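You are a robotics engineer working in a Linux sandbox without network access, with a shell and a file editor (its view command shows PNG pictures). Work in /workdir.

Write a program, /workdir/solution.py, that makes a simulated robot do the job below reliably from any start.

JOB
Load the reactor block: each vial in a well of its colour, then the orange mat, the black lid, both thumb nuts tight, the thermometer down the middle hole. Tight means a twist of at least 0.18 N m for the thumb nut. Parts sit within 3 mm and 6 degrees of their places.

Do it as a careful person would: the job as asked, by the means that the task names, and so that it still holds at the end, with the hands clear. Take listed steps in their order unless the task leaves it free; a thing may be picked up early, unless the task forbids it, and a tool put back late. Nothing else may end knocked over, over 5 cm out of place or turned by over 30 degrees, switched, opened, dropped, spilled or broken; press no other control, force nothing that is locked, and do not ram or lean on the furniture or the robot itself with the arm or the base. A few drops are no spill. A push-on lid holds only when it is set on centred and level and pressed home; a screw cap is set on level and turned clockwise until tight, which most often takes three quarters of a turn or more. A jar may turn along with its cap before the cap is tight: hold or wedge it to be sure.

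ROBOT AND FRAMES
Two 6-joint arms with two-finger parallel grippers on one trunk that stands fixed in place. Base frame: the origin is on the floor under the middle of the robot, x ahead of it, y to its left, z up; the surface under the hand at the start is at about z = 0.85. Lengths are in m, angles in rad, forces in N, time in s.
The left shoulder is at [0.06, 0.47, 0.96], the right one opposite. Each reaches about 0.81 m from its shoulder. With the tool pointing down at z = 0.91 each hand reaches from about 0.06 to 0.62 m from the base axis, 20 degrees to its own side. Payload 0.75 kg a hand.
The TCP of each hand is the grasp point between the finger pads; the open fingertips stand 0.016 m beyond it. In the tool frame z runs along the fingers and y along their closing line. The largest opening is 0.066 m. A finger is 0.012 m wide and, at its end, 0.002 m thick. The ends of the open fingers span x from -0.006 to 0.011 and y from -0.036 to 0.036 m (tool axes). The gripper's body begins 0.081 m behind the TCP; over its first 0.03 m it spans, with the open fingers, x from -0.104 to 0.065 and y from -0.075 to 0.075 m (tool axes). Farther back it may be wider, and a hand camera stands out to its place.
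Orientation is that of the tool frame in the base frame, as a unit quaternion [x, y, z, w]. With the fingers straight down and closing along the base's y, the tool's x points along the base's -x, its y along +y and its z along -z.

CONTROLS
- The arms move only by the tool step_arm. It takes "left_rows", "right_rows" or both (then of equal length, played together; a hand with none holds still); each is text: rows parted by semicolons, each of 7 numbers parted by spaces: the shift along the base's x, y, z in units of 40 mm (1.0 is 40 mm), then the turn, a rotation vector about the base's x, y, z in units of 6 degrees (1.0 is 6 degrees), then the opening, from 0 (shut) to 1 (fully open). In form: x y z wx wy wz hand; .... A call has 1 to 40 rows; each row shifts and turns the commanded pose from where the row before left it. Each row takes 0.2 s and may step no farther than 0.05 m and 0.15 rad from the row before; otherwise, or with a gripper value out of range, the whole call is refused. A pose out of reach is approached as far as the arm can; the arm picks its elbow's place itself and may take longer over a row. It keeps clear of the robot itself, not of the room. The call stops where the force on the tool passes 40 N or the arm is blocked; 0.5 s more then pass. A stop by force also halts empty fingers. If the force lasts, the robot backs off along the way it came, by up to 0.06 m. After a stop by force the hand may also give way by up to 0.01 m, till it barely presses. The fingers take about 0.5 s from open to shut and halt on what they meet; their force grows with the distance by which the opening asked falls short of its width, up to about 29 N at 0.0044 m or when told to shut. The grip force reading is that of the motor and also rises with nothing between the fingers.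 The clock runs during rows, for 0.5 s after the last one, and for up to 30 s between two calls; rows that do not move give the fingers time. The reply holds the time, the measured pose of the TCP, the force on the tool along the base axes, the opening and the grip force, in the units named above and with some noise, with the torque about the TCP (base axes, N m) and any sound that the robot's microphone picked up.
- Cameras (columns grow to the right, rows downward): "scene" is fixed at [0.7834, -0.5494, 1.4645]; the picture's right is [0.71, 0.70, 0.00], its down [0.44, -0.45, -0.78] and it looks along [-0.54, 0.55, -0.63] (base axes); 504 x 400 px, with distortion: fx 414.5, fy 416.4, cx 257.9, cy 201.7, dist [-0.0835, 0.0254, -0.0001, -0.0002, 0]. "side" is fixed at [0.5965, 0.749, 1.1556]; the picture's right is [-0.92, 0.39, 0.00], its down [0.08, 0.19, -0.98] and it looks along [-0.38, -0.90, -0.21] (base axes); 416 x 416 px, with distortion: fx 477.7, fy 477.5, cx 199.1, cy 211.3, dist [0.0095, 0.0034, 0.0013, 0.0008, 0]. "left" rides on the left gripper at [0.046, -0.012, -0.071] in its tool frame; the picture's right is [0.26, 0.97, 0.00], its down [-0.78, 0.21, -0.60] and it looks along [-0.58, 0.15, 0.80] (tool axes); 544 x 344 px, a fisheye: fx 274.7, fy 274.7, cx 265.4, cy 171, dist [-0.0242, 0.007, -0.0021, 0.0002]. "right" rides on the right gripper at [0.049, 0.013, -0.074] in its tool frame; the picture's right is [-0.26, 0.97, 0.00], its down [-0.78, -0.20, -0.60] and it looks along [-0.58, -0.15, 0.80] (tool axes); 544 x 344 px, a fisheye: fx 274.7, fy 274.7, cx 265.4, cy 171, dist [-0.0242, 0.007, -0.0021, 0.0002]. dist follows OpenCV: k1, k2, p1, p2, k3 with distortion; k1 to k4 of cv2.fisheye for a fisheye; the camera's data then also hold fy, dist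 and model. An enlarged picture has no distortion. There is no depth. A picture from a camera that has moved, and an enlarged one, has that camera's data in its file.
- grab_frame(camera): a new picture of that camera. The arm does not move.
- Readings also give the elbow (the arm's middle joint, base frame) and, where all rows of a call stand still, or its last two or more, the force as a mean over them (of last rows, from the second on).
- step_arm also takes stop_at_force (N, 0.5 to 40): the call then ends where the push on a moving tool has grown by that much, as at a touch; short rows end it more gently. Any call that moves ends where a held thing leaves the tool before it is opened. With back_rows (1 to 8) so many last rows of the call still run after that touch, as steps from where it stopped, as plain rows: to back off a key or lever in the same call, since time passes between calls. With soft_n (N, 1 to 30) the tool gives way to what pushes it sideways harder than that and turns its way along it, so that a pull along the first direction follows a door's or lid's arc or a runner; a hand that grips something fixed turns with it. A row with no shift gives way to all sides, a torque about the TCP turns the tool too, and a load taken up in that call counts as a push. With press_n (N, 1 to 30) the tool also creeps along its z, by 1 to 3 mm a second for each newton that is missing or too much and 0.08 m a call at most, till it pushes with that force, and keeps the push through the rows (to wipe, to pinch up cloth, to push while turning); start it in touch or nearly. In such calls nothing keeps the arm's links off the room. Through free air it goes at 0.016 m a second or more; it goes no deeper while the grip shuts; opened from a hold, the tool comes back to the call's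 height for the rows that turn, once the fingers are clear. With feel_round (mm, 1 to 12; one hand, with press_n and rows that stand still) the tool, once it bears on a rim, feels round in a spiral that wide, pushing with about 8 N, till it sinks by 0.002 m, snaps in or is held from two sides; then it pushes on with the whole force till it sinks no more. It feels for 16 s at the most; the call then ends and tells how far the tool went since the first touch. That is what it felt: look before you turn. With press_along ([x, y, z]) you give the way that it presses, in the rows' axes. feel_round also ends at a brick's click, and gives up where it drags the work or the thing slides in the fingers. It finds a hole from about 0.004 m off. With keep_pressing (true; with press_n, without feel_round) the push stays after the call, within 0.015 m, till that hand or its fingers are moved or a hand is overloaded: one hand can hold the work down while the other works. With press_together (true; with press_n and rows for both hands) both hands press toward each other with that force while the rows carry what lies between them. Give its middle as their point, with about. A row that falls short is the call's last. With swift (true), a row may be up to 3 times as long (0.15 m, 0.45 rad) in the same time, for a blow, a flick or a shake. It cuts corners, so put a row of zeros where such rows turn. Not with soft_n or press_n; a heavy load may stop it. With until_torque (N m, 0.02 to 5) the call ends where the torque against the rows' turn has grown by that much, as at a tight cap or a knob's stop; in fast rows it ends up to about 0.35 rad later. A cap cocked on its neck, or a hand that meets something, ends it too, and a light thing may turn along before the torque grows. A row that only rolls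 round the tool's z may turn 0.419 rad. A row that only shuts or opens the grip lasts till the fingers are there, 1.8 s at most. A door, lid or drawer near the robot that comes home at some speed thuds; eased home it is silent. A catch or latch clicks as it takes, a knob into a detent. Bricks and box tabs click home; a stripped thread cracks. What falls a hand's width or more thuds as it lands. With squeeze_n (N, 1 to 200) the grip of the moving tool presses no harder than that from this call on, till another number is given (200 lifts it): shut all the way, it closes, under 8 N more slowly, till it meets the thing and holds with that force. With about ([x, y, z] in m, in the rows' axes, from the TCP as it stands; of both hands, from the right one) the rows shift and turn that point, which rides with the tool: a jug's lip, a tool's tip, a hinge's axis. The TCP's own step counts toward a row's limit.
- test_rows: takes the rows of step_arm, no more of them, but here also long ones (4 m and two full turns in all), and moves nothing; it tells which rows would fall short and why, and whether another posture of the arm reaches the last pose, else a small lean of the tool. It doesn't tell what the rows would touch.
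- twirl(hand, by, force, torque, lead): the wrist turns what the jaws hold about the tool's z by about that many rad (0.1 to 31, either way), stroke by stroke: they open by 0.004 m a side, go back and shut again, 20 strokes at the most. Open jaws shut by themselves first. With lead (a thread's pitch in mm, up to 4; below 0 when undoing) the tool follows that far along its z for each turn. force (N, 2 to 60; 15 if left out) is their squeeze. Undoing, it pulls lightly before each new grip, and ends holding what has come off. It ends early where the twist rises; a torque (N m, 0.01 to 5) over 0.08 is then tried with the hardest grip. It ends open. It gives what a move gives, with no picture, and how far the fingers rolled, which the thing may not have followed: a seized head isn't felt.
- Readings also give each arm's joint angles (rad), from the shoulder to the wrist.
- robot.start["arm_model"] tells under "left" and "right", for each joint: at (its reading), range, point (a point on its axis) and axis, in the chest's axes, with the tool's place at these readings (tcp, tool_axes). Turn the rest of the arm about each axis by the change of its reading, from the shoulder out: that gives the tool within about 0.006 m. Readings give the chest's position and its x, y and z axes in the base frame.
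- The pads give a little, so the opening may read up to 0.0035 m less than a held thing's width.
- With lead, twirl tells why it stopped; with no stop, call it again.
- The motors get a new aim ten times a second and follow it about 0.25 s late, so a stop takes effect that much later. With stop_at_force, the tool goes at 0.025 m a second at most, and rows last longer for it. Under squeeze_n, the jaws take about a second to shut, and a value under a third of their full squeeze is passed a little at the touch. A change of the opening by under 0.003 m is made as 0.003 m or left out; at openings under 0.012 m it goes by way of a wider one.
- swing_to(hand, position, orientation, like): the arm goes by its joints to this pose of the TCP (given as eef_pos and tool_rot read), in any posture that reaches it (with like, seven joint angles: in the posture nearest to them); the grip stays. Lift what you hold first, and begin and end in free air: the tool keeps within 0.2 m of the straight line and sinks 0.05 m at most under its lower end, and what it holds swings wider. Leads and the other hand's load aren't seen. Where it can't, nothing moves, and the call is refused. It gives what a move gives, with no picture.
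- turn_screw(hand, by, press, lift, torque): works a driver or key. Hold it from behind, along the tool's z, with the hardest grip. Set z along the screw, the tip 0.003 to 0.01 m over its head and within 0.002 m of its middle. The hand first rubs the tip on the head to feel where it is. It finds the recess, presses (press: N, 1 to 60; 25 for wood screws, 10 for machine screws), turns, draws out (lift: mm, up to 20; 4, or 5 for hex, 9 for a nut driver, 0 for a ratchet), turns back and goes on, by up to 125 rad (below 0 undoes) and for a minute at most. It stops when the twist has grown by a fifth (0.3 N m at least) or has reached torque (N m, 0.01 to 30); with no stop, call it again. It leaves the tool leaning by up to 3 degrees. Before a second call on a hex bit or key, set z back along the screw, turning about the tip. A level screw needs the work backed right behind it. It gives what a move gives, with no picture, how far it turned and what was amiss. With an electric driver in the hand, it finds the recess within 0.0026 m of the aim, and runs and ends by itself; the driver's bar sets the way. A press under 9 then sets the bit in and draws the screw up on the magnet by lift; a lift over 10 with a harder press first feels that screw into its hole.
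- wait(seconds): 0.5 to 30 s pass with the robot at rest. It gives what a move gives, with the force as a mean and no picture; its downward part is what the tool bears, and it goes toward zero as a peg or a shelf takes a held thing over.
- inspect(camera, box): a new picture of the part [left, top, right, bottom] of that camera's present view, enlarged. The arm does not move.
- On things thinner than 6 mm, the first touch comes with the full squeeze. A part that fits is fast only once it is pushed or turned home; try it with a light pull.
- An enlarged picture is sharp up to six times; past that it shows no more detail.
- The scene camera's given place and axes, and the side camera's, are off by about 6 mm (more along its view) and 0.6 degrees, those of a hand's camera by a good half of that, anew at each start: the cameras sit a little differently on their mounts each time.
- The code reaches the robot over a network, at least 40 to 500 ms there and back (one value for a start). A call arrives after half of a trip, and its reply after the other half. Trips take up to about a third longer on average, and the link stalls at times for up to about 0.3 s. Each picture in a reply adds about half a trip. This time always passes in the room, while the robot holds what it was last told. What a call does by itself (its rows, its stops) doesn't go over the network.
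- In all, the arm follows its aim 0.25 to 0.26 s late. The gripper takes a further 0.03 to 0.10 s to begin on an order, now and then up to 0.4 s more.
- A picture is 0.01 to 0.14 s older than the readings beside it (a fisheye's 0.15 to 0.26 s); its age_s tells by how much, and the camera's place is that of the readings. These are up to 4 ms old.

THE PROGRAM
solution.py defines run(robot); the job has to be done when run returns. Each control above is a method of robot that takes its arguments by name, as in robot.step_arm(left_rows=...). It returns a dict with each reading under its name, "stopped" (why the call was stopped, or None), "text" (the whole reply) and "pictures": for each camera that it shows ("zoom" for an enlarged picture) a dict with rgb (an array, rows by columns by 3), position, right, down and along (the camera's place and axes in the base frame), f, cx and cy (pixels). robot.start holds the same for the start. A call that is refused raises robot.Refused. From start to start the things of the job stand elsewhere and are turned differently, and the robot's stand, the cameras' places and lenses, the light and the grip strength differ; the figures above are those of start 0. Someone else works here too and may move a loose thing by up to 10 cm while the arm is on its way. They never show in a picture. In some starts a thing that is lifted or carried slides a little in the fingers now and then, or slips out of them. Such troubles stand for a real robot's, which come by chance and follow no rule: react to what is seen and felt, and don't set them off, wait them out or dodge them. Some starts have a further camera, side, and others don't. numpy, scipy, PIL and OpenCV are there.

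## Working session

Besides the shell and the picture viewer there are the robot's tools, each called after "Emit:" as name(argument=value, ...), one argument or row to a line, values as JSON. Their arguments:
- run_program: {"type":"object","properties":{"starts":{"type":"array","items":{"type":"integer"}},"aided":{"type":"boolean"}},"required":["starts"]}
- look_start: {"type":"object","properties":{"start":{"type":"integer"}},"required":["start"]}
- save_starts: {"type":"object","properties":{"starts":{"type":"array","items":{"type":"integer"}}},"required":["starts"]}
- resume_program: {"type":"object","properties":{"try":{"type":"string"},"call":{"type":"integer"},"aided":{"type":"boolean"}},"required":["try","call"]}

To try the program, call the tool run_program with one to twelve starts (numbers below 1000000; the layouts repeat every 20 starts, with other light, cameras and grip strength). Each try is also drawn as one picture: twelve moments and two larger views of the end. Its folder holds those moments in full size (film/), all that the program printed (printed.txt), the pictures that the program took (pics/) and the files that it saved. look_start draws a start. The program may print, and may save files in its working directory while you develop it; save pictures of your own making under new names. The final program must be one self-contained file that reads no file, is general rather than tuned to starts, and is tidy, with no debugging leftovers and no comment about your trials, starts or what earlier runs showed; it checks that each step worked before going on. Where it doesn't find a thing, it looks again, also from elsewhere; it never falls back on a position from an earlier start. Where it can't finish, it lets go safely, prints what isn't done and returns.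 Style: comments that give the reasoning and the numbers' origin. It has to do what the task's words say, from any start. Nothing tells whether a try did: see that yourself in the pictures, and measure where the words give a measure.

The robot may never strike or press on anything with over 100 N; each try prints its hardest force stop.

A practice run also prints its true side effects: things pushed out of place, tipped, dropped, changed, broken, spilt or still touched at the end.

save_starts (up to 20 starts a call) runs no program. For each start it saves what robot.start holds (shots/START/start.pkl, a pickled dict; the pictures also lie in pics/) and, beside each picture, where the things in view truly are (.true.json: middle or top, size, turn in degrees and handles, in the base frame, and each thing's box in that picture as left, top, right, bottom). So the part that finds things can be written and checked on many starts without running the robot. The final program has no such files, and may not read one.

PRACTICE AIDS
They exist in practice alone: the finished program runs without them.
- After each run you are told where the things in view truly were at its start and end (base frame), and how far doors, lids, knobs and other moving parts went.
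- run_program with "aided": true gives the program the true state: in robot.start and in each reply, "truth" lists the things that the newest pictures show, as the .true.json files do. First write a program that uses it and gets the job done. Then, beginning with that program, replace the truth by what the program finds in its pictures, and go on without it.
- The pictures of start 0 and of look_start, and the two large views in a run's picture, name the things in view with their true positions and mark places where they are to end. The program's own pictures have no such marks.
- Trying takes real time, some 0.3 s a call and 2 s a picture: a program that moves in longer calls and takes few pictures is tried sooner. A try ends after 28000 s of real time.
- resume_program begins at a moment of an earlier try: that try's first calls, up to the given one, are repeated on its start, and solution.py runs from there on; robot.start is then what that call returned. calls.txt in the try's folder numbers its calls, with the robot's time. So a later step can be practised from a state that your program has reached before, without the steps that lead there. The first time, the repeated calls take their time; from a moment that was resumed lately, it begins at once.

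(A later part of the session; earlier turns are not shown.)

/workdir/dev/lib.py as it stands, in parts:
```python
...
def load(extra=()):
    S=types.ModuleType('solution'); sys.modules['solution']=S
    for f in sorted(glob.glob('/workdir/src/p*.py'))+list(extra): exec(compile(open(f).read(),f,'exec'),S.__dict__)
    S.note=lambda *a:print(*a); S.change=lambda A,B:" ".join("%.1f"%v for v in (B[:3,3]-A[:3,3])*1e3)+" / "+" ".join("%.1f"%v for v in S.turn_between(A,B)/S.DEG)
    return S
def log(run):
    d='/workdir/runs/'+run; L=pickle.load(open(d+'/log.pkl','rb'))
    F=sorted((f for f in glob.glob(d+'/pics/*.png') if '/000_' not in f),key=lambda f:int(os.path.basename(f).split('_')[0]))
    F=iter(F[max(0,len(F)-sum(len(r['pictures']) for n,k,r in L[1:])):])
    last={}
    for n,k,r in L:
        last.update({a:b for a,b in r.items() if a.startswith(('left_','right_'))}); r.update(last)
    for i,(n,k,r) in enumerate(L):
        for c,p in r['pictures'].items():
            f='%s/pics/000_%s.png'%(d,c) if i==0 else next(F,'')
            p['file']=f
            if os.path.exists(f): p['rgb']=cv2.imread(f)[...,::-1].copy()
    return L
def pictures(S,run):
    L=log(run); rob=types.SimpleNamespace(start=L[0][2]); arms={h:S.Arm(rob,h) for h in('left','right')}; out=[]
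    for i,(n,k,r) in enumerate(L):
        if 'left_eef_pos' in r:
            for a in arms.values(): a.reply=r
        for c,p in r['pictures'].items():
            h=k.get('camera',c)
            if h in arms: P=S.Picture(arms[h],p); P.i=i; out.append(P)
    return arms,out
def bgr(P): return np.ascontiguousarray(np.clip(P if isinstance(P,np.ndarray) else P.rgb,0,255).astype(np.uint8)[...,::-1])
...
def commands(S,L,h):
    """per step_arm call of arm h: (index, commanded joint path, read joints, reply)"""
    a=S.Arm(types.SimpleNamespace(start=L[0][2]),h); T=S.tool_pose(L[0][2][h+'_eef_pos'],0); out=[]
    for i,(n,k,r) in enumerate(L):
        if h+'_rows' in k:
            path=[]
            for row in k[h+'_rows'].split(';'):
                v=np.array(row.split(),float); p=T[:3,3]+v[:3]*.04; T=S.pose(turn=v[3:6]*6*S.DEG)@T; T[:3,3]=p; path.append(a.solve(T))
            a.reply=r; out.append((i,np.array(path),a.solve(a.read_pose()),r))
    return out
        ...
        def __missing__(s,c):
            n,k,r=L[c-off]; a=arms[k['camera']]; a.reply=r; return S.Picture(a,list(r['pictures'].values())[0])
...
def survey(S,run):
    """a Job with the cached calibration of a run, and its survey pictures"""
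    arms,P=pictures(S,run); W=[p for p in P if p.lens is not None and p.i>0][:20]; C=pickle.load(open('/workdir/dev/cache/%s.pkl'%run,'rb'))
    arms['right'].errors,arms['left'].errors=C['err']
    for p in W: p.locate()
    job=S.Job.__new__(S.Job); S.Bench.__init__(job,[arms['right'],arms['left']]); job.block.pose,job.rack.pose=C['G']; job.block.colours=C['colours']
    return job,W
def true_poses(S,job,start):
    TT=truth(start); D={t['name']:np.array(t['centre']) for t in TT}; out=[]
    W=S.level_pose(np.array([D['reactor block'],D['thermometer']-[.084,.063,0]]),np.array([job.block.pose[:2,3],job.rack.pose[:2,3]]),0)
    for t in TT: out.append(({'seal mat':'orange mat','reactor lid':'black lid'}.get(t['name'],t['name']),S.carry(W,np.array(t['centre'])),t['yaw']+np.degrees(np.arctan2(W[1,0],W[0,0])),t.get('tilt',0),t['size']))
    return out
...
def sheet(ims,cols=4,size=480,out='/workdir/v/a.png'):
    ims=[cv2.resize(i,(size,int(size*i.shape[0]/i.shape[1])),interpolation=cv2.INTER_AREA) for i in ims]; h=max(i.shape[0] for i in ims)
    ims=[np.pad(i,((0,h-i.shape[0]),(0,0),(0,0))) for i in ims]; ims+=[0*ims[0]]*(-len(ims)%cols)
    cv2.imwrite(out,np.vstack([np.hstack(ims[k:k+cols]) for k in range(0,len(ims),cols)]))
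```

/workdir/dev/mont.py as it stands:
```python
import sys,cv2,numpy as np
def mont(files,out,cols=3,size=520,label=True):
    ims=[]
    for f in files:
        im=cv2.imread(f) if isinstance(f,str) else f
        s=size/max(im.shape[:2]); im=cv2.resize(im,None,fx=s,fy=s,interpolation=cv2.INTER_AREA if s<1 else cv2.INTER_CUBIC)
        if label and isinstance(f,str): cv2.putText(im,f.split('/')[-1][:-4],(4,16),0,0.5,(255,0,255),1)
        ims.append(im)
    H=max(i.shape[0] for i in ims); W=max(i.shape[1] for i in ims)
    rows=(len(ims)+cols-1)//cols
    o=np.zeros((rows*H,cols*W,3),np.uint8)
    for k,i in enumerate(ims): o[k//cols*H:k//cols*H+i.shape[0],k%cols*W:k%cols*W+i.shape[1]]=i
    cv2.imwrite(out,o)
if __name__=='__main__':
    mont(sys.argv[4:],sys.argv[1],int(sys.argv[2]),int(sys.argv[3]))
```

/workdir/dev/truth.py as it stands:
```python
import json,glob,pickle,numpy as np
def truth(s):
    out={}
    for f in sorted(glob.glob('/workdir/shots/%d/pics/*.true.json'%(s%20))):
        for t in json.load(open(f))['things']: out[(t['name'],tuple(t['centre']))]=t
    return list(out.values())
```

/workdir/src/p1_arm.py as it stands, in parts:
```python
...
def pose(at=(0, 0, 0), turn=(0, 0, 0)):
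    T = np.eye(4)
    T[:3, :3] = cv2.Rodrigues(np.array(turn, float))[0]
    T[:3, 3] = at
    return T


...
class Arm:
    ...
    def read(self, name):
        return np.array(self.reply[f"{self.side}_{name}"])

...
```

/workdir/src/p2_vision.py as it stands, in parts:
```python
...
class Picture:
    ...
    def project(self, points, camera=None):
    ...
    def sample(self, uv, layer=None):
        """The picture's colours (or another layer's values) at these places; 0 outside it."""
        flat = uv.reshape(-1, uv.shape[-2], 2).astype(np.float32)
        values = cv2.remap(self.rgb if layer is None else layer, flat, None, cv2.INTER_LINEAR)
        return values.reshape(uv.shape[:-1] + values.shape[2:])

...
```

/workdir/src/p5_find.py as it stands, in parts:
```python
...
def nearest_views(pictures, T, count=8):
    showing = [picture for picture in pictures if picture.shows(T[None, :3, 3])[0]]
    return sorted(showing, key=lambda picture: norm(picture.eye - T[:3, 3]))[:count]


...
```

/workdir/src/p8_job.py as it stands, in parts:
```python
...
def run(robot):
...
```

```bash
cd /workdir; cat src/p2_vision.py
```

```text
# ---------------------------------------------------------------- pictures

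# The patch of bench within the arms' reach, and the grid of its top views.
AREA_LOW, AREA_HIGH = np.array([0.17, -0.45]), np.array([0.70, 0.47])
GRID = np.stack(np.meshgrid(*[np.arange(a, b, MM) for a, b in zip(AREA_LOW, AREA_HIGH)], indexing="ij"), -1)
# Colours are balanced so that the bench is grey. The paints then have these hues, and white has this cast.
HUES = {"red": 0, "yellow": 46, "green": 139, "blue": 224, "purple": 267, "orange": 14}
WHITE = np.float32([0.97, 1, 1.14])


def bench_colour(rgb):
    """The bench's colour, scaled to a mean of 1: it fills most of a picture's brighter half."""
    rgb = rgb.reshape(-1, 3).astype(np.float32)
    bright = rgb[rgb.sum(1) > np.median(rgb.sum(1))]
    return np.median(bright / bright.mean(1, keepdims=True), 0)


def tint(colour):
    """A function of RGB values: how strongly they have this colour, about 0.5 for full paint."""
    def strength(rgb):
        r, g, b = np.moveaxis(rgb, -1, 0)
        chroma = (r - (g + b) / 2 + 0.866j * (g - b)) * np.exp(-1j * HUES[colour] * DEG)
        return np.maximum(chroma.real - 2 * abs(chroma.imag), 0) / (np.maximum(np.maximum(r, g), b) + 25)
    return strength


def lightness(rgb):
    return 0.5 * np.log(rgb.sum(-1) + 40)


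def vividness(rgb):
    return np.ptp(rgb / WHITE, axis=-1) / (rgb.max(-1) + 25)


def darkness(rgb):
    return -lightness(rgb)


def contrast(inside, outside, feature):
    """How much a feature falls going outward, or without one how much the colour changes at all.
    1 is the least that counts as an edge, about three times the pictures' grain."""
    if feature:
        return (feature(inside) - feature(outside)) / 0.03
    return norm(inside - outside) / ((inside + outside).sum(-1) / 2 + 60) / 0.012


class Picture:
    """A hand camera's picture, whole (fisheye) or enlarged (pinhole)."""

    def __init__(self, arm, shot):
        self.arm = arm
        self.rgb = cv2.GaussianBlur(shot["rgb"] / arm.bench_colour, (0, 0), 0.6)
        self.f, self.middle = shot["f"], np.array([shot["cx"], shot["cy"]])
        self.lens = shot["dist"] if shot.get("model") == "fisheye" else None
        # The picture's axes are given finer than the tool's, but its place wanders by a millimetre or two.
        T = camera_pose(shot) @ inverse(arm.mount)
        self.q = arm.solve(shifted(T, arm.read("eef_pos") - T[:3, 3]))
        self.opening = float(arm.read("gripper_width"))
        self.locate()

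    def locate(self):
        """Works out from the arm's calibration where the camera was and what the fingers hide."""
        self.tool = self.arm.tool_at(self.q)
        self.camera = self.tool @ self.arm.camera_in_tool()
        self.eye = self.camera[:3, 3]
        self.open = np.ones(self.rgb.shape[:2], np.float32)
        self.open = self.without(*(carry(self.tool, finger) for finger in finger_points(self.opening))).open
        if self.lens is not None:  # the lens leaves the corners black
            rows, columns = np.indices(self.open.shape)
            self.open *= np.hypot(columns - self.middle[0], rows - self.middle[1]) < 1.0 * self.f

    def without(self, *bodies):
        """This picture, less what these convex bodies (given as points) hide."""
        other = copy.copy(self)
        other.open = self.open.copy()
        for points in bodies:
            ahead = points[(points - self.eye) @ self.camera[:3, 2] > 10 * MM]
            if len(ahead):
                outline = cv2.convexHull(np.int32(self.project(ahead)))
                cv2.fillConvexPoly(other.open, outline, 0)
                cv2.polylines(other.open, [outline], True, 0, int(self.f / 150) + 1)
        return other

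    def hides(self, points, place):
        """Whether a body may hide a place: it reaches higher and, seen from above, stands nearer to the eye."""
        return points[:, 2].max() > place[2] and norm(points[:, :2].mean(0) - self.eye[:2]) < norm((place - self.eye)[:2]) - 5 * MM

    def project(self, points, camera=None):
        P = carry(inverse(self.camera if camera is None else camera), points)
        x, y, z = P[..., 0], P[..., 1], P[..., 2]
        if self.lens is None:
            scale = 1 / np.maximum(z, 1e-3)
        else:
            r = np.sqrt(x * x + y * y) + 1e-9
            angle = np.arctan2(r, z)
            scale = angle * np.polyval([*self.lens[3::-1], 1], angle * angle) / r
        return P[..., :2] * (self.f * scale)[..., None] + self.middle

    def sample(self, uv, layer=None):
        """The picture's colours (or another layer's values) at these places; 0 outside it."""
        flat = uv.reshape(-1, uv.shape[-2], 2).astype(np.float32)
        values = cv2.remap(self.rgb if layer is None else layer, flat, None, cv2.INTER_LINEAR)
        return values.reshape(uv.shape[:-1] + values.shape[2:])

    def shows(self, points):
        return self.sample(self.project(points), self.open) > 0.99

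    def from_above(self, height):
        """The level plane at this height on GRID, and where it is in view."""
        uv = self.project(np.dstack([GRID, np.full(GRID.shape[:2], height)]))
        return self.sample(uv), self.sample(uv, self.open) > 0.99

    def across(self, T, curve):
        """For a curve at pose T: its places in the picture, the outward normals there, and the size of a pixel."""
        points, along, outward = carry(T, curve[:, :3]), curve[:, 3:6] @ T[:3, :3].T, curve[:, 6:] @ T[:3, :3].T
        uv = self.project(points)
        normal = unit(self.project(points + 1e-4 * along) - uv) @ [[0, 1], [-1, 0]]
        normal *= np.sign(np.sum(normal * (self.project(points + 1e-4 * outward) - uv), 1))[:, None]
        return uv, normal, norm(points - self.eye) / self.f

    def edges(self, T, curve, feature, reach):
        """Seeks the edge across each point of a curve, within `reach` metres. Gives its place,
        its normal, the size of a pixel there, and which points have an edge."""
        uv, normal, pixel = self.across(T, curve)
        width = max(reach / np.median(pixel), 2.0)
        steps = np.arange(-int(2 * width) - 3, int(2 * width) + 4) / 2
        rgb = self.sample(uv[:, None] + steps[:, None] * normal[:, None])
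        rise = contrast(rgb[:, :-4], rgb[:, 4:], feature)
        steps, rows = steps[2:-2], np.arange(len(uv))
        peak = 1 + np.argmax((rise * np.exp(-0.5 * (steps / width) ** 2))[:, 1:-1], 1)
        before, top, after = (rise[rows, peak + k] for k in (-1, 0, 1))
        offset = steps[peak] + np.clip(0.25 * (after - before) / np.maximum(2 * top - before - after, 1e-6), -0.5, 0.5)
        return uv + offset[:, None] * normal, normal, pixel, top > 1

    def seek(self, outline, T, span):
        """The shift across the line of sight, up to `span`, that lays most of an outline on edges."""
        curves = [(curve, feature) for curve, feature in outline(carry(inverse(T), self.eye)) if len(curve)]
        sight = unit(carry(T, curves[0][0][:, :3]).mean(0) - self.eye)
        right = unit(np.cross(self.camera[:3, 1], sight))
        shifts = np.mgrid[-1:1:29j, -1:1:29j].reshape(2, -1).T @ [right, np.cross(sight, right)] * span
        score = 0
        for curve, feature in curves:
            _, normal, pixel = self.across(T, curve)
            uv = self.project(carry(T, curve[:, :3]) + shifts[:, None])
            aside = normal * np.maximum(span / 14 / pixel, 1)[:, None]
            rise = contrast(self.sample(uv - aside), self.sample(uv + aside), feature)
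            score += np.where(self.sample(uv, self.open) > 0.99, np.tanh(rise.clip(0) / 8), 0.3).sum(1)
        return shifts[np.argmax(score * (1 - 0.1 * (norm(shifts) / span) ** 2))]


# ---------------------------------------------------------------- fitting outlines to edges
# An outline is a function of the eye's place in the thing's axes. It gives a list of
# (curve, feature); a curve's rows hold a point, the direction along it and the one outward.

def circle(radius, z=0.0, centre=(0, 0), count=24):
    angle = np.arange(count) * 2 * np.pi / count
    out = np.c_[np.cos(angle), np.sin(angle), 0 * angle]
    return np.c_[radius * out + [*centre, z], np.cross(Z, out), out]


def segment(a, b, outward, count=10):
    share = (np.arange(count)[:, None] + 0.5) / count
    return np.c_[a + share * np.subtract(b, a), np.tile(np.r_[np.subtract(b, a), outward], (count, 1))]


def near_arc(eye, radius, z, outward, count=36):
    """The part of a circle round the z axis that faces the eye; `outward` is up or down."""
    curve = circle(radius, z, count=count)
    curve = curve[np.sum(curve[:, 6:8] * unit(eye[:2] - curve[:, :2]), 1) > 0.25]
    curve[:, 6:] = outward * Z
    return curve


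def flanks(eye, radius, low, high, count=12):
    """The two straight edges that the eye sees of a cylinder round the z axis."""
    half = np.arccos(min(radius / norm(eye[:2]), 1))
    out = [np.array([np.cos(a), np.sin(a), 0]) for a in np.arctan2(eye[1], eye[0]) + np.array([-half, half])]
    return np.vstack([segment(radius * o + low * Z, radius * o + high * Z, o, count) for o in out])


def fit(outline, guess, pictures, spread, reaches=(3 * MM, 1.5 * MM, 0.7 * MM), span=0.0, hidden=True):
    """The pose near `guess` at which the outline lies on the pictures' edges, and the share
    of its visible points that do. `spread` is how far off the guess may be in the thing's own
    axes: three shifts, three turns. With `span`, the outline is first sought as a whole."""
    x, stiffness = np.zeros(6), np.diag(1 / np.square(spread))
    if span:
        x[:3] = pictures[0].seek(outline, guess, span) @ guess[:3, :3]
    for reach in reaches:
        T = guess @ pose(x[:3], x[3:])
        found, in_view = [], 0
        for picture in pictures:
            for curve, feature in outline(carry(inverse(T), picture.eye)):
                if hidden and len(curve):
                    curve = curve[picture.shows(carry(T, curve[:, :3]))]
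                if len(curve):
                    uv, normal, pixel, ok = picture.edges(T, curve, feature, reach)
                    found.append((picture, curve[ok, :3], uv[ok], normal[ok], pixel[ok]))
                    in_view += len(curve)
        if sum(len(f[1]) for f in found) < 8:
            return T, 0.0
        pixel = np.concatenate([f[4] for f in found])
        # An edge is good to a third of a pixel plus 0.1 mm, or 0.3 mm between views. Neighbours
        # err alike, so a picture's points count as twenty independent ones at most.
        noise = (0.1 * MM if len(pictures) == 1 else 0.3 * MM) + pixel / 3
        worth = min(1, 20 * len(pictures) / len(pixel)) / noise**2

        def misses(v):
            T = guess @ pose(v[:3], v[3:])
            return pixel * np.concatenate([np.sum((p.project(carry(T, P)) - uv) * n, 1) for p, P, uv, n, _ in found])

        miss = misses(x)
        slope = np.array([misses(x + 1e-5 * e) - miss for e in np.eye(6)]).T / 1e-5
        step = np.zeros(6)
        for slack in (1, 0.5, 0.25, 0.15, 0.1):
            weight = worth / (1 + ((miss + slope @ step) / np.maximum(slack * reach, noise)) ** 2)
            step = -np.linalg.solve(slope.T * weight @ slope + stiffness, slope.T * weight @ miss + stiffness @ x)
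        x = x + step
    return guess @ pose(x[:3], x[3:]), np.sum(abs(miss + slope @ step) < 2 * noise) / max(in_view, 16)


# ---------------------------------------------------------------- finding round things in top views

def ring_mean(level, inner, outer):
    """At each cell of a top view, the mean over the ring between these radii (mm)."""
    size = int(outer) + 1
    r = np.hypot(*np.mgrid[-size:size + 1, -size:size + 1])
    kernel = np.clip(outer - r + 0.5, 0, 1) * np.clip(r - inner + 0.5 + (inner == 0), 0, 1)
    return cv2.filter2D(level.astype(np.float32), -1, kernel / kernel.sum())


def peaks(score, least, apart=9, most=25):
    """The places (x, y) of the highest local maxima in a top view."""
    cells = np.argwhere((score > least) & (score == cv2.dilate(score, np.ones((2 * apart + 1,) * 2))))
    return GRID[tuple(cells[np.argsort(-score[tuple(cells.T)])[:most]].T)]


def match(pattern, spots, stretch=0.2):
    """Lays a plane pattern over the spots, letting it stretch a little. Gives the indices of
    the pattern's points that were met, and their spots."""
    a, b = pattern[:, :2] @ [1, 1j], spots @ [1, 1j]
    i, j = np.nonzero(np.triu(abs(a - a[:, None]) > 0.7 * abs(a - a[:, None]).max()))
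    k, m = np.nonzero(b != b[:, None])
    ratio = (b[m] - b[k]) / (a[j] - a[i])[:, None]
    pair, other = np.nonzero(abs(abs(ratio) - 1) < stretch)
    if not len(pair):
        return [], []
    laid = b[k[other], None] + ratio[pair, other, None] * (a - a[i[pair], None])
    gaps = abs(laid[:, :, None] - b)
    best = gaps[np.argmin(np.minimum(gaps.min(2), 5 * MM).sum(1))]
    met = np.nonzero(best.min(1) < 5 * MM)[0]
    return met, spots[best.argmin(1)[met]]


def level_pose(pattern, spots, height):
    """The level pose that takes the pattern's points nearest to the spots."""
    a, b = pattern[:, :2] @ [1, 1j], spots @ [1, 1j]
    turn = np.angle(np.vdot(a - a.mean(), b - b.mean()))
    middle = b.mean() - np.exp(1j * turn) * a.mean()
    return pose([middle.real, middle.imag, height], turn * Z)
```

```bash
cd /workdir; cat dev/h0.py; cat dev/h4.py; cat dev/h4p.sh; ls dev/cache | wc -l; python3 - <<'E'
import sys; sys.path.insert(0,'dev')
from lib import *
for s in (418,403):
    print(s,[(t['name'],t['centre'],t.get('tilt')) for t in truth(s) if 'vial' in t['name']])
E
```

```text
from lib import *
S=load(); S.note=lambda *a:None
for run in sys.argv[1:]:
    arms,P=pictures(S,run); W=[p for p in P if p.lens is not None and p.i>0][:20]; G=[S.Block(),S.Rack()]
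    ok=S.calibrate([arms['right'],arms['left']],G,W); G[0].read_colours(W)
    pickle.dump(dict(err=[arms[h].errors for h in('right','left')],G=[g.pose for g in G],colours=G[0].colours),open('/workdir/dev/cache/%s.pkl'%run,'wb')); print(run,ok)
from lib import *
S=load(); LOG=[]; S.note=lambda *a:LOG.append(' '.join(map(str,a)))
def compare(job,start):
    out=[]; T=true_poses(S,job,start); worst=0
    for nm,c,yaw,tilt,size in T:
        mine=[t for t in job.things if t.name==nm and t.pose is not None]
        if nm in('reactor block',): continue
        d=[S.carry(t.pose,[0,0,size[2]/2])-c for t in mine]
        if not d: out.append('MISSING '+nm); continue
        k=np.argmin(S.norm(np.array(d))); t=mine[k]; tl=np.degrees(np.arccos(np.clip(t.pose[2,2],-1,1)))
        if S.norm(d[k])>.007 or abs(tl-tilt)>10: out.append('BAD %s %s tilt %d/%d'%(nm,(d[k]*1e3).round(),tl,tilt))
        else: worst=max(worst,S.norm(d[k]))
    return out,round(worst*1e3,1)
if __name__=='__main__':
  for run in sys.argv[1:]:
    job,W=survey(S,run); LOG.clear(); t=time.time()
    Zs=[]
    if run<'011':
        arms,P,C=calibrated(S,run); Zs=[p for p in P if p.lens is None]
        for p in Zs: p.arm.errors=job.arms[p.arm.side=='left'].errors; p.locate()
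    def close_ups(thing,middle):
        V=[p for p in Zs if S.norm(p.project(middle[None])[0]-np.array(p.open.shape[::-1])/2)<140][:2]
        others=[S.body(v) for v in job.vials if v.pose is not None and v is not thing]
        LOG.append('ZOOM' if V else 'nozoom')
        return [p.without(*(o for o in others if p.hides(o,middle))) for p in V] or S.nearest_views(W,S.pose(middle))
    job.close_ups=close_ups
    B0=job.block.pose; job.take_stock(W); LOG.insert(0,"BLOCK "+S.change(B0,job.block.pose))
    print(run,*compare(job,int(run.split('start')[1])),round(time.time()-t)); print('    '+' | '.join(l.replace('fits ','').replace(' vial','') for l in LOG).replace('np.float64',''))
#!/bin/sh
# runs a script over all cached surveys on two CPUs
cd /workdir; ls dev/cache | sed 's/.pkl//' | OMP_NUM_THREADS=1 xargs -P2 -n2 python3 "$@"
14
418 [('red vial', [0.46, 0.203, 0.872], 0), ('yellow vial', [0.568, 0.192, 0.872], 0), ('green vial', [0.423, 0.218, 0.872], 0), ('blue vial', [0.425, 0.024, 0.872], 0), ('purple vial', [0.347, 0.118, 0.872], 0), ('blue vial', [0.508, 0.025, 0.872], 0), ('purple vial', [0.41, 0.251, 0.872], 0), ('red vial', [0.433, -0.016, 0.872], 0), ('yellow vial', [0.355, 0.154, 0.872], 0), ('green vial', [0.373, 0.215, 0.872], 0)]
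403 [('red vial', [0.479, 0.148, 0.872], 0), ('yellow vial', [0.379, 0.237, 0.872], 0), ('green vial', [0.412, -0.034, 0.872], 0), ('blue vial', [0.259, 0.048, 0.872], 0), ('purple vial', [0.391, 0.193, 0.872], 0), ('blue vial', [0.427, 0.055, 0.876], 0), ('purple vial', [0.353, -0.042, 0.872], 0), ('red vial', [0.468, -0.041, 0.872], 0), ('yellow vial', [0.386, 0.154, 0.872], 0), ('green vial', [0.441, 0.146, 0.872], 0)]
```

```bash
cd /workdir; echo 024_start418 024_start403 024_start400 024_start404 024_start406 024_start407 024_start408 024_start410 024_start411 024_start414 024_start415 024_start417 | OMP_NUM_THREADS=1 xargs -P2 -n3 python3 dev/h0.py | tr '\n' ' '; cat > dev/g1.py <<'E'
from lib import *
S=load(); run=sys.argv[1]; job,W=survey(S,run); start=int(run.split('start')[1])
T=[t for t in true_poses(S,job,start) if sys.argv[2] in t[0]]
c=T[int(sys.argv[3])][1]; ims=[]
for p in S.nearest_views(W,S.pose(c),12):
    uv=p.project(c[None])[0].astype(int); im=np.pad(bgr(p),((50,50),(50,50),(0,0)))[uv[1]:uv[1]+100,uv[0]:uv[0]+100]
    ims.append(cv2.resize(im,(400,400),interpolation=cv2.INTER_CUBIC))
    lab=p.sample(p.project(np.array([c+[0,0,.005]])))[0]; print(lab.round(),cv2.cvtColor(lab[None,None],cv2.COLOR_RGB2HSV)[0,0])
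sheet(ims,4,400)
E
python3 dev/g1.py 024_start418 green 1
```

```text
Shell command timed out.
Tool interaction exceeded 880.0 seconds.
```

```bash

```

```text
(no output)
```

```bash
cd /workdir; pkill -f dev/h0.py; free -m; ls dev/cache; du -sh runs/024_start418 runs/024_start403; ls runs/024_start418/pics | wc -l
```

```text
               total        used        free      shared  buff/cache   available
Mem:            3984         278        3799          13          60        3706
Swap:              0           0           0
010_start20.pkl
010_start24.pkl
010_start25.pkl
010_start26.pkl
010_start33.pkl
010_start34.pkl
010_start37.pkl
010_start38.pkl
010_start39.pkl
011_start57.pkl
018_start40.pkl
018_start46.pkl
018_start58.pkl
018_start63.pkl
275M	runs/024_start418
276M	runs/024_start403
1758
```

```bash
cd /workdir; python3 - <<'E'
s=open('dev/lib.py').read()
s=s.replace("def log(run):","class Shot(dict):\n    def __missing__(s,k):\n        if k=='rgb' and os.path.exists(s['file']): return cv2.imread(s['file'])[...,::-1].copy()\n        raise KeyError(k)\ndef log(run):")
s=s.replace("""            p['file']=f
            if os.path.exists(f): p['rgb']=cv2.imread(f)[...,::-1].copy()
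""","""            r['pictures'][c]=Shot(p,file=f)
""")
s=s.replace("def pictures(S,run):","def pictures(S,run,lo=0,hi=10**9,wide=False):")
s=s.replace("            if h in arms: P=S.Picture","            if h in arms and lo<=i<=hi and not(wide and c=='zoom'): P=S.Picture")
s=s.replace("arms,P=pictures(S,run); W=[p for p in P if p.lens is not None and p.i>0][:20]","arms,P=pictures(S,run,1,110,True); W=P[:20]")
open('dev/lib.py','w').write(s)
s=open('dev/h0.py').read()
s=s.replace("arms,P=pictures(S,run); W=[p for p in P if p.lens is not None and p.i>0][:20]","arms,P=pictures(S,run,1,110,True); W=P[:20]")
open('dev/h0.py','w').write(s)
E
time (echo 024_start418 024_start403 024_start400 024_start404 024_start406 024_start407 024_start408 024_start410 024_start411 024_start414 024_start415 024_start417 | OMP_NUM_THREADS=1 timeout 400 xargs -P2 -n3 python3 dev/h0.py | tr '\n' ' '); cat > dev/g1.py <<'E'
from lib import *
S=load(); run=sys.argv[1]; job,W=survey(S,run); start=int(run.split('start')[1])
T=[t for t in true_poses(S,job,start) if sys.argv[2] in t[0]]
c=T[int(sys.argv[3])][1]; ims=[]
for p in S.nearest_views(W,S.pose(c),12):
    uv=p.project(c[None])[0].astype(int); im=np.pad(bgr(p),((50,50),(50,50),(0,0)))[uv[1]:uv[1]+100,uv[0]:uv[0]+100]
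    ims.append(cv2.resize(im,(400,400),interpolation=cv2.INTER_CUBIC))
    lab=p.sample(p.project(np.array([c+[0,0,.005]])))[0]; print(lab.round(),cv2.cvtColor(lab[None,None],cv2.COLOR_RGB2HSV)[0,0])
sheet(ims,4,400)
E
timeout 100 python3 dev/g1.py 024_start418 green 1
```

```text
024_start404 True 024_start406 True 024_start407 True 024_start418 True 024_start403 True 024_start400 True 024_start408 True 024_start410 True 024_start411 True 024_start414 True 024_start415 True 024_start417 True [161. 163. 155.] [ 73.8    0.05 162.71]
[136. 135. 137.] [251.83   0.02 137.29]
[41. 97. 51.] [130.99   0.58  96.53]
[41. 90. 50.] [130.91   0.54  90.14]
[34. 78. 41.] [129.59   0.57  77.92]
[44. 93. 48.] [124.81   0.53  93.26]
[43. 96. 52.] [129.97   0.55  95.86]
real	1m49.829s
user	3m35.103s
sys	0m1.056s
```

View /workdir/v/a.png

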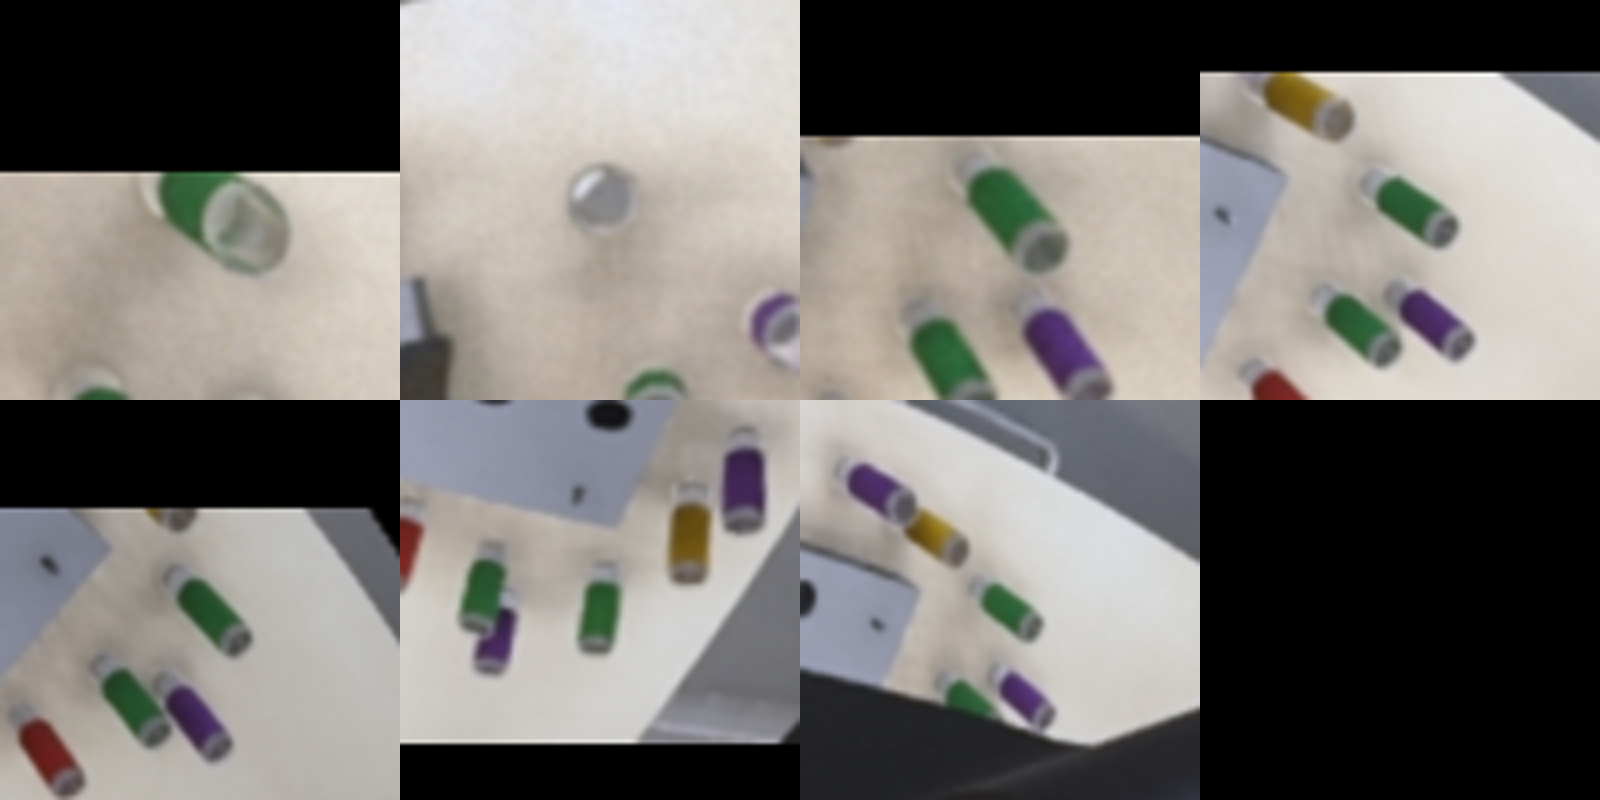

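```bash
cd /workdir; grep -E "TROUBLE|fits (blue|purple)|close (blue|purple)|CHECK|route (blue|purple)" runs/024_start403/notes.txt | cut -c1-130 | sed -n 1,70p
```

```text
72 107 fits blue vial [(0.74, 1), (0.43, 1), (0.43, 1)]
79 143 close blue vial 0.79 1 [0.428 0.06  0.884]
79 143 fits purple vial [(0.67, 1)]
164 275 fits blue vial [(0.72, 1)]
164 275 fits purple vial [(0.48, 1)]
170 300 close purple vial 1.0 1 [ 0.355 -0.038  0.88 ]
278 486 fits blue vial [(0.62, 1)]
278 486 fits purple vial [(0.49, 1)]
285 526 close purple vial 0.98 1 [ 0.355 -0.038  0.88 ]
320 603 route purple vial right to goal cost 4.1 0.1 0.0 lean [0, 0]
352 656 CHECKPOINT p1
387 709 CHECKPOINT p2
420 761 CHECKPOINT p3
420 761 route blue vial right to goal cost 4.8 0.4 0.5 lean [9, 10]
452 811 CHECKPOINT p4
514 932 CHECKPOINT p5
575 1044 CHECKPOINT p6
634 1153 CHECKPOINT p7
699 1266 CHECKPOINT p8
699 1266 TROUBLE the blue vial is nowhere to be seen
773 1370 fits blue vial [(0.51, 1), (0.51, 1)]
779 1387 close blue vial 0.82 1 [0.427 0.061 0.885]
779 1387 fits purple vial [(0.46, 1)]
785 1398 close purple vial 0.45 1 [0.39  0.198 0.879]
907 1601 fits blue vial [(0.48, 1), (0.43, 1)]
914 1625 close blue vial 0.66 1 [0.428 0.06  0.885]
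914 1625 fits purple vial []
1009 1791 fits blue vial [(0.51, 1), (0.47, 1)]
1016 1828 close blue vial 0.74 1 [0.427 0.06  0.885]
1016 1828 fits purple vial []
1053 1913 route blue vial left to [ 0.257 -0.014  0.85 ] cost 9.7 0.2 0.2 lean [10, 10]
1065 1938 TROUBLE the blue vial has shifted in the fingers
1153 2063 fits blue vial [(0.5, 1)]
1161 2088 close blue vial 0.51 1 [0.367 0.034 0.898]
1161 2088 fits purple vial [(0.46, 1)]
1168 2100 close purple vial 0.44 1 [0.39  0.198 0.879]
1292 2305 fits blue vial []
1292 2305 fits purple vial []
1401 2508 fits blue vial []
1401 2508 fits purple vial []
1435 2610 TROUBLE the blue vial is nowhere to be seen
1509 2716 fits blue vial [(0.5, 1)]
1516 2735 close blue vial 0.73 1 [0.367 0.034 0.898]
1516 2735 fits purple vial [(0.44, 1)]
1523 2748 close purple vial 0.46 1 [0.39  0.198 0.879]
1644 2951 fits blue vial []
1644 2951 fits purple vial []
1749 3155 fits blue vial []
1749 3155 fits purple vial []
1792 3272 TROUBLE the blue vial is nowhere to be seen
1866 3379 fits blue vial [(0.51, 1)]
1873 3396 close blue vial 0.65 1 [0.367 0.034 0.898]
1873 3396 fits purple vial [(0.45, 1)]
1880 3408 close purple vial 0.46 1 [0.39  0.198 0.88 ]
1991 3603 fits blue vial []
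1991 3603 fits purple vial []
2102 3811 fits blue vial []
2102 3811 fits purple vial []
2143 3921 TROUBLE the blue vial is nowhere to be seen
2222 4033 fits blue vial [(0.45, 1)]
2228 4050 close blue vial 0.82 1 [0.367 0.034 0.898]
2228 4050 fits purple vial []
2338 4245 fits blue vial []
2338 4245 fits purple vial []
2450 4444 fits blue vial []
2450 4444 fits purple vial []
2492 4555 TROUBLE the blue vial is nowhere to be seen
2565 4660 fits blue vial [(0.48, 1)]
2576 4685 close blue vial 0.68 1 [0.367 0.034 0.899]
2576 4685 fits purple vial []
```

```bash
cd /workdir; awk '$1>=1016 && $1<=1066' runs/024_start403/notes.txt | cut -c1-130 | grep -v " aim"; sed -n '/^SURVEY/,/^def calibrate/p' src/p3_calibrate.py | head -60; cat > dev/g2.py <<'E'
from lib import *
S=load(); run=sys.argv[1]; L=log(run); ims=[]
for a in sys.argv[2:]:
    lo,hi=(map(int,a.split('-')) if '-' in a else (int(a),int(a)))
    for i in range(lo,hi+1):
        for c,p in L[i][2]['pictures'].items():
            if L[i][0]!='step_arm':
                im=bgr(p['rgb']); cv2.putText(im,str(i),(4,24),0,.8,(0,0,255),2); ims.append(im)
sheet(ims,4,420)
E
timeout 100 python3 dev/g2.py 024_start403 774-785 1053-1065 1154-1168
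```

```text
1016 1828 close blue vial 0.74 1 [0.427 0.06  0.885]
1016 1828 fits purple vial []
1016 1828 fits thumb nut [(0.53, 0), (0.53, 0), (0.51, 0), (0.48, 0)]
1025 1864 close thumb nut 0.2 0 [ 0.451 -0.168  0.879]
1031 1875 close thumb nut 0.24 0 [ 0.452 -0.125  0.881]
1039 1888 close thumb nut 0.28 0 [ 0.456 -0.101  0.879]
1046 1900 close thumb nut 0.2 0 [ 0.45  -0.212  0.876]
1053 1913 close thumb nut 0.24 0 [ 0.448 -0.227  0.879]
1053 1913 route blue vial left to [ 0.257 -0.014  0.85 ] cost 9.7 0.2 0.2 lean [10, 10]
1058 1928 check blue vial 0.83 0.4 -0.4 -0.7 / -0.2 -0.5 0.0
1061 1934 grip blue vial 0.0137 18.9 -0.5 -0.9 0.9 / 0.0 -0.1 0.1
1065 1938 load blue vial 0.42 -0.0 -0.5 0.7 / -0.4 0.4 0.1 pad [-0.2 -0.1 38.7] 0.42
1065 1938 TROUBLE the blue vial has shifted in the fingers
SURVEY = [(0, (0, 0), 10, -15, 0, 0.32), (0, (0, 0), -40, 0, -15, 0.23), (0, (0, 0), 0, 10, 20, 0.21),
          (0, (0, 0), 60, 0, 0, 0.24), (0, (0, 0), 110, -10, -10, 0.26), (0, (0, 0), 40, 30, 0, 0.24),
          (0, (-0.1, 0.14), 20, -20, 0, 0.26), (0, (0.1, 0.14), 10, -5, 0, 0.27),
          (1, (0, 0), 15, 0, 20, 0.3), (1, (0, 0), 75, 5, 0, 0.3)]


def view_pose(arm, point, heading, lean, roll, distance):
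    """A tool pose that shows the point just over the fingertips (20 degrees off the tool's axis).
    If that is out of reach, the view comes more and more from the arm's own side."""
    for give in np.linspace(0, 1, 11):
        T = tool_pose((0, 0, 0), heading + give * (arm.bearing(point) - heading),
                      lean + give * (35 * DEG - lean), roll * (1 - give))
        sight = arm.mount[:3, 3] + (distance + 0.15 * give) * np.array([-np.sin(20 * DEG), 0, np.cos(20 * DEG)])
        T[:3, 3] = point - T[:3, :3] @ sight
        T[2, 3] += max(SAFE_HEIGHT + 0.02 - arm.lowest(T), 0)
        if arm.room(T) > 0.03:
            return T
    return None
```

View /workdir/v/a.png

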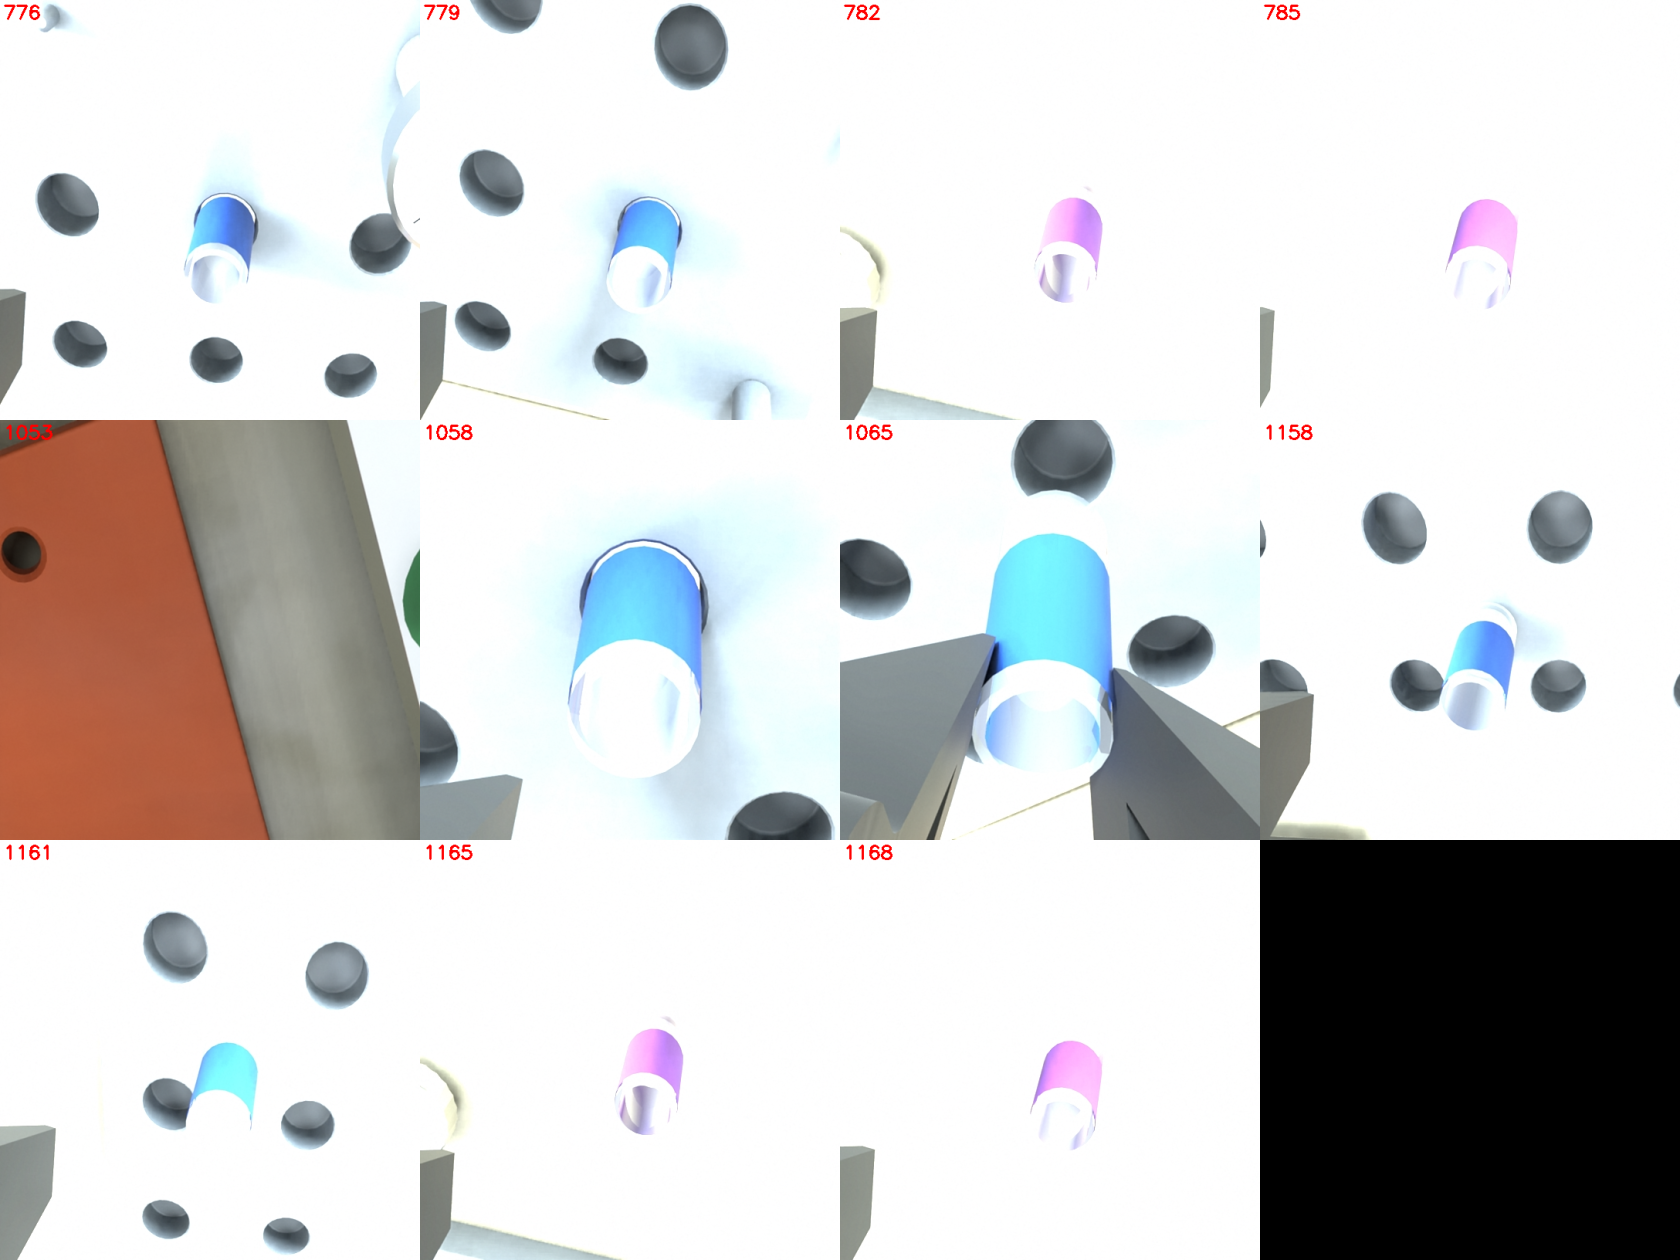

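```bash
cd /workdir; grep -E "thumb nut" runs/024_start403/notes.txt | cut -c1-130 | sed -n 1,30p; timeout 60 python3 - <<'E'
import sys; sys.path.insert(0,'dev')
from lib import *
for s in (403,):
    print(s,[(t['name'],t['centre'],t.get('tilt'),t['yaw']) for t in truth(s) if 'vial' not in t['name']])
E
```

```text
79 143 fits thumb nut [(0.6, 1), (0.54, 1), (0.49, 0), (0.48, 0)]
85 161 close thumb nut 0.63 1 [0.268 0.153 0.86 ]
91 173 close thumb nut 0.67 1 [0.324 0.161 0.86 ]
170 300 fits thumb nut [(0.53, 0), (0.53, 1), (0.5, 0), (0.49, 0)]
177 323 close thumb nut 0.27 0 [ 0.448 -0.222  0.879]
184 339 close thumb nut 0.48 1 [0.268 0.153 0.86 ]
191 356 close thumb nut 0.17 0 [ 0.453 -0.18   0.877]
199 369 close thumb nut 0.21 0 [ 0.457 -0.099  0.881]
205 381 close thumb nut 0.34 0 [ 0.448 -0.218  0.862]
285 526 fits thumb nut [(0.53, 0), (0.5, 0), (0.46, 0), (0.42, -1)]
293 556 close thumb nut 0.2 0 [ 0.452 -0.186  0.875]
300 568 close thumb nut 0.28 0 [ 0.449 -0.219  0.879]
306 579 close thumb nut 0.21 0 [ 0.461 -0.099  0.875]
313 591 close thumb nut 0.24 0 [ 0.46  -0.105  0.875]
320 603 close thumb nut 0.23 0 [ 0.449 -0.218  0.876]
785 1398 fits thumb nut [(0.56, 1), (0.48, 0), (0.47, 1), (0.45, 0)]
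791 1419 close thumb nut 0.61 1 [0.268 0.153 0.86 ]
798 1435 close thumb nut 0.2 0 [ 0.459 -0.121  0.879]
806 1452 close thumb nut 0.6 1 [0.325 0.161 0.86 ]
814 1470 close thumb nut 0.22 0 [ 0.455 -0.099  0.882]
820 1481 close thumb nut 0.39 0 [ 0.449 -0.213  0.861]
830 1496 close thumb nut 0.2 0 [ 0.461 -0.1    0.876]
914 1625 fits thumb nut [(0.49, 0), (0.49, 0), (0.47, 0), (0.41, 1)]
921 1653 close thumb nut 0.2 0 [ 0.461 -0.099  0.875]
927 1664 close thumb nut 0.22 0 [ 0.456 -0.124  0.873]
933 1676 close thumb nut 0.21 0 [ 0.452 -0.214  0.876]
940 1692 close thumb nut 0.61 1 [0.269 0.153 0.86 ]
1016 1828 fits thumb nut [(0.53, 0), (0.53, 0), (0.51, 0), (0.48, 0)]
1025 1864 close thumb nut 0.2 0 [ 0.451 -0.168  0.879]
1031 1875 close thumb nut 0.24 0 [ 0.452 -0.125  0.881]
403 [('reactor block', [0.378, -0.171, 0.891], 0, -90.0), ('seal mat', [0.473, -0.173, 0.862], 0, -96.0), ('reactor lid', [0.278, -0.155, 0.865], 0, -92.0), ('thermometer', [0.469, 0.097, 0.904], 0, -90.0), ('thumb nut', [0.269, 0.151, 0.858], 0, 95.0), ('thumb nut', [0.325, 0.158, 0.858], 0, -33.0)]
```

```bash
cd /workdir; timeout 100 python3 dev/g2.py 024_start403 1-72 ; cp v/a.png v/b.png; ls shots | wc -l; timeout 200 python3 - <<'E'
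import glob,cv2,numpy as np,os
rows=[]
for d in sorted(glob.glob('/workdir/runs/02[34]_start*'))+sorted(glob.glob('/workdir/runs/01[08]_start*')):
    F=sorted(glob.glob(d+'/pics/*.png'),key=lambda f:int(os.path.basename(f).split('_')[0]))[:500]
    out=[]
    for h in('right','left'):
        c=[(cv2.imread(f).min(-1)>=250).mean() for f in [f for f in F if h in f][:14]]
        out.append('%.2f/%.2f'%(np.mean(c),np.max(c)) if c else '-')
    rows.append(d.split('start')[1]+' '+' '.join(out))
print(' | '.join(rows))
E
```

```text
20
301 0.00/0.01 0.00/0.01 | 302 0.00/0.00 0.00/0.00 | 304 0.01/0.03 0.02/0.06 | 305 0.00/0.01 0.00/0.00 | 307 0.00/0.00 0.00/0.02 | 309 0.00/0.00 0.03/0.06 | 312 0.00/0.00 0.02/0.06 | 313 0.00/0.02 0.02/0.06 | 316 0.00/0.02 0.00/0.00 | 317 0.00/0.00 0.00/0.01 | 318 0.01/0.02 0.00/0.00 | 319 0.00/0.00 0.00/0.01 | 400 0.00/0.00 0.00/0.02 | 403 0.01/0.02 0.55/0.62 | 404 0.01/0.02 0.00/0.02 | 406 0.00/0.01 0.00/0.01 | 407 0.00/0.02 0.00/0.00 | 408 0.01/0.02 0.01/0.02 | 410 0.00/0.02 0.02/0.04 | 411 0.05/0.18 0.00/0.01 | 414 0.00/0.00 0.00/0.00 | 415 0.02/0.03 0.00/0.00 | 417 0.00/0.01 0.00/0.01 | 418 0.00/0.01 0.00/0.02 | 20 0.00/0.00 0.00/0.00 | 24 0.01/0.02 0.01/0.02 | 25 0.00/0.00 0.00/0.00 | 26 0.02/0.04 0.02/0.05 | 32 0.01/0.03 0.00/0.01 | 33 0.00/0.01 0.00/0.00 | 34 0.00/0.01 0.00/0.02 | 37 0.00/0.01 0.00/0.03 | 38 0.00/0.01 0.00/0.00 | 39 0.00/0.00 0.01/0.03 | 40 0.00/0.01 0.00/0.00 | 46 0.00/0.01 0.00/0.00 | 58 0.00/0.01 0.00/0.01 | 63 0.00/0.00 0.00/0.01
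```

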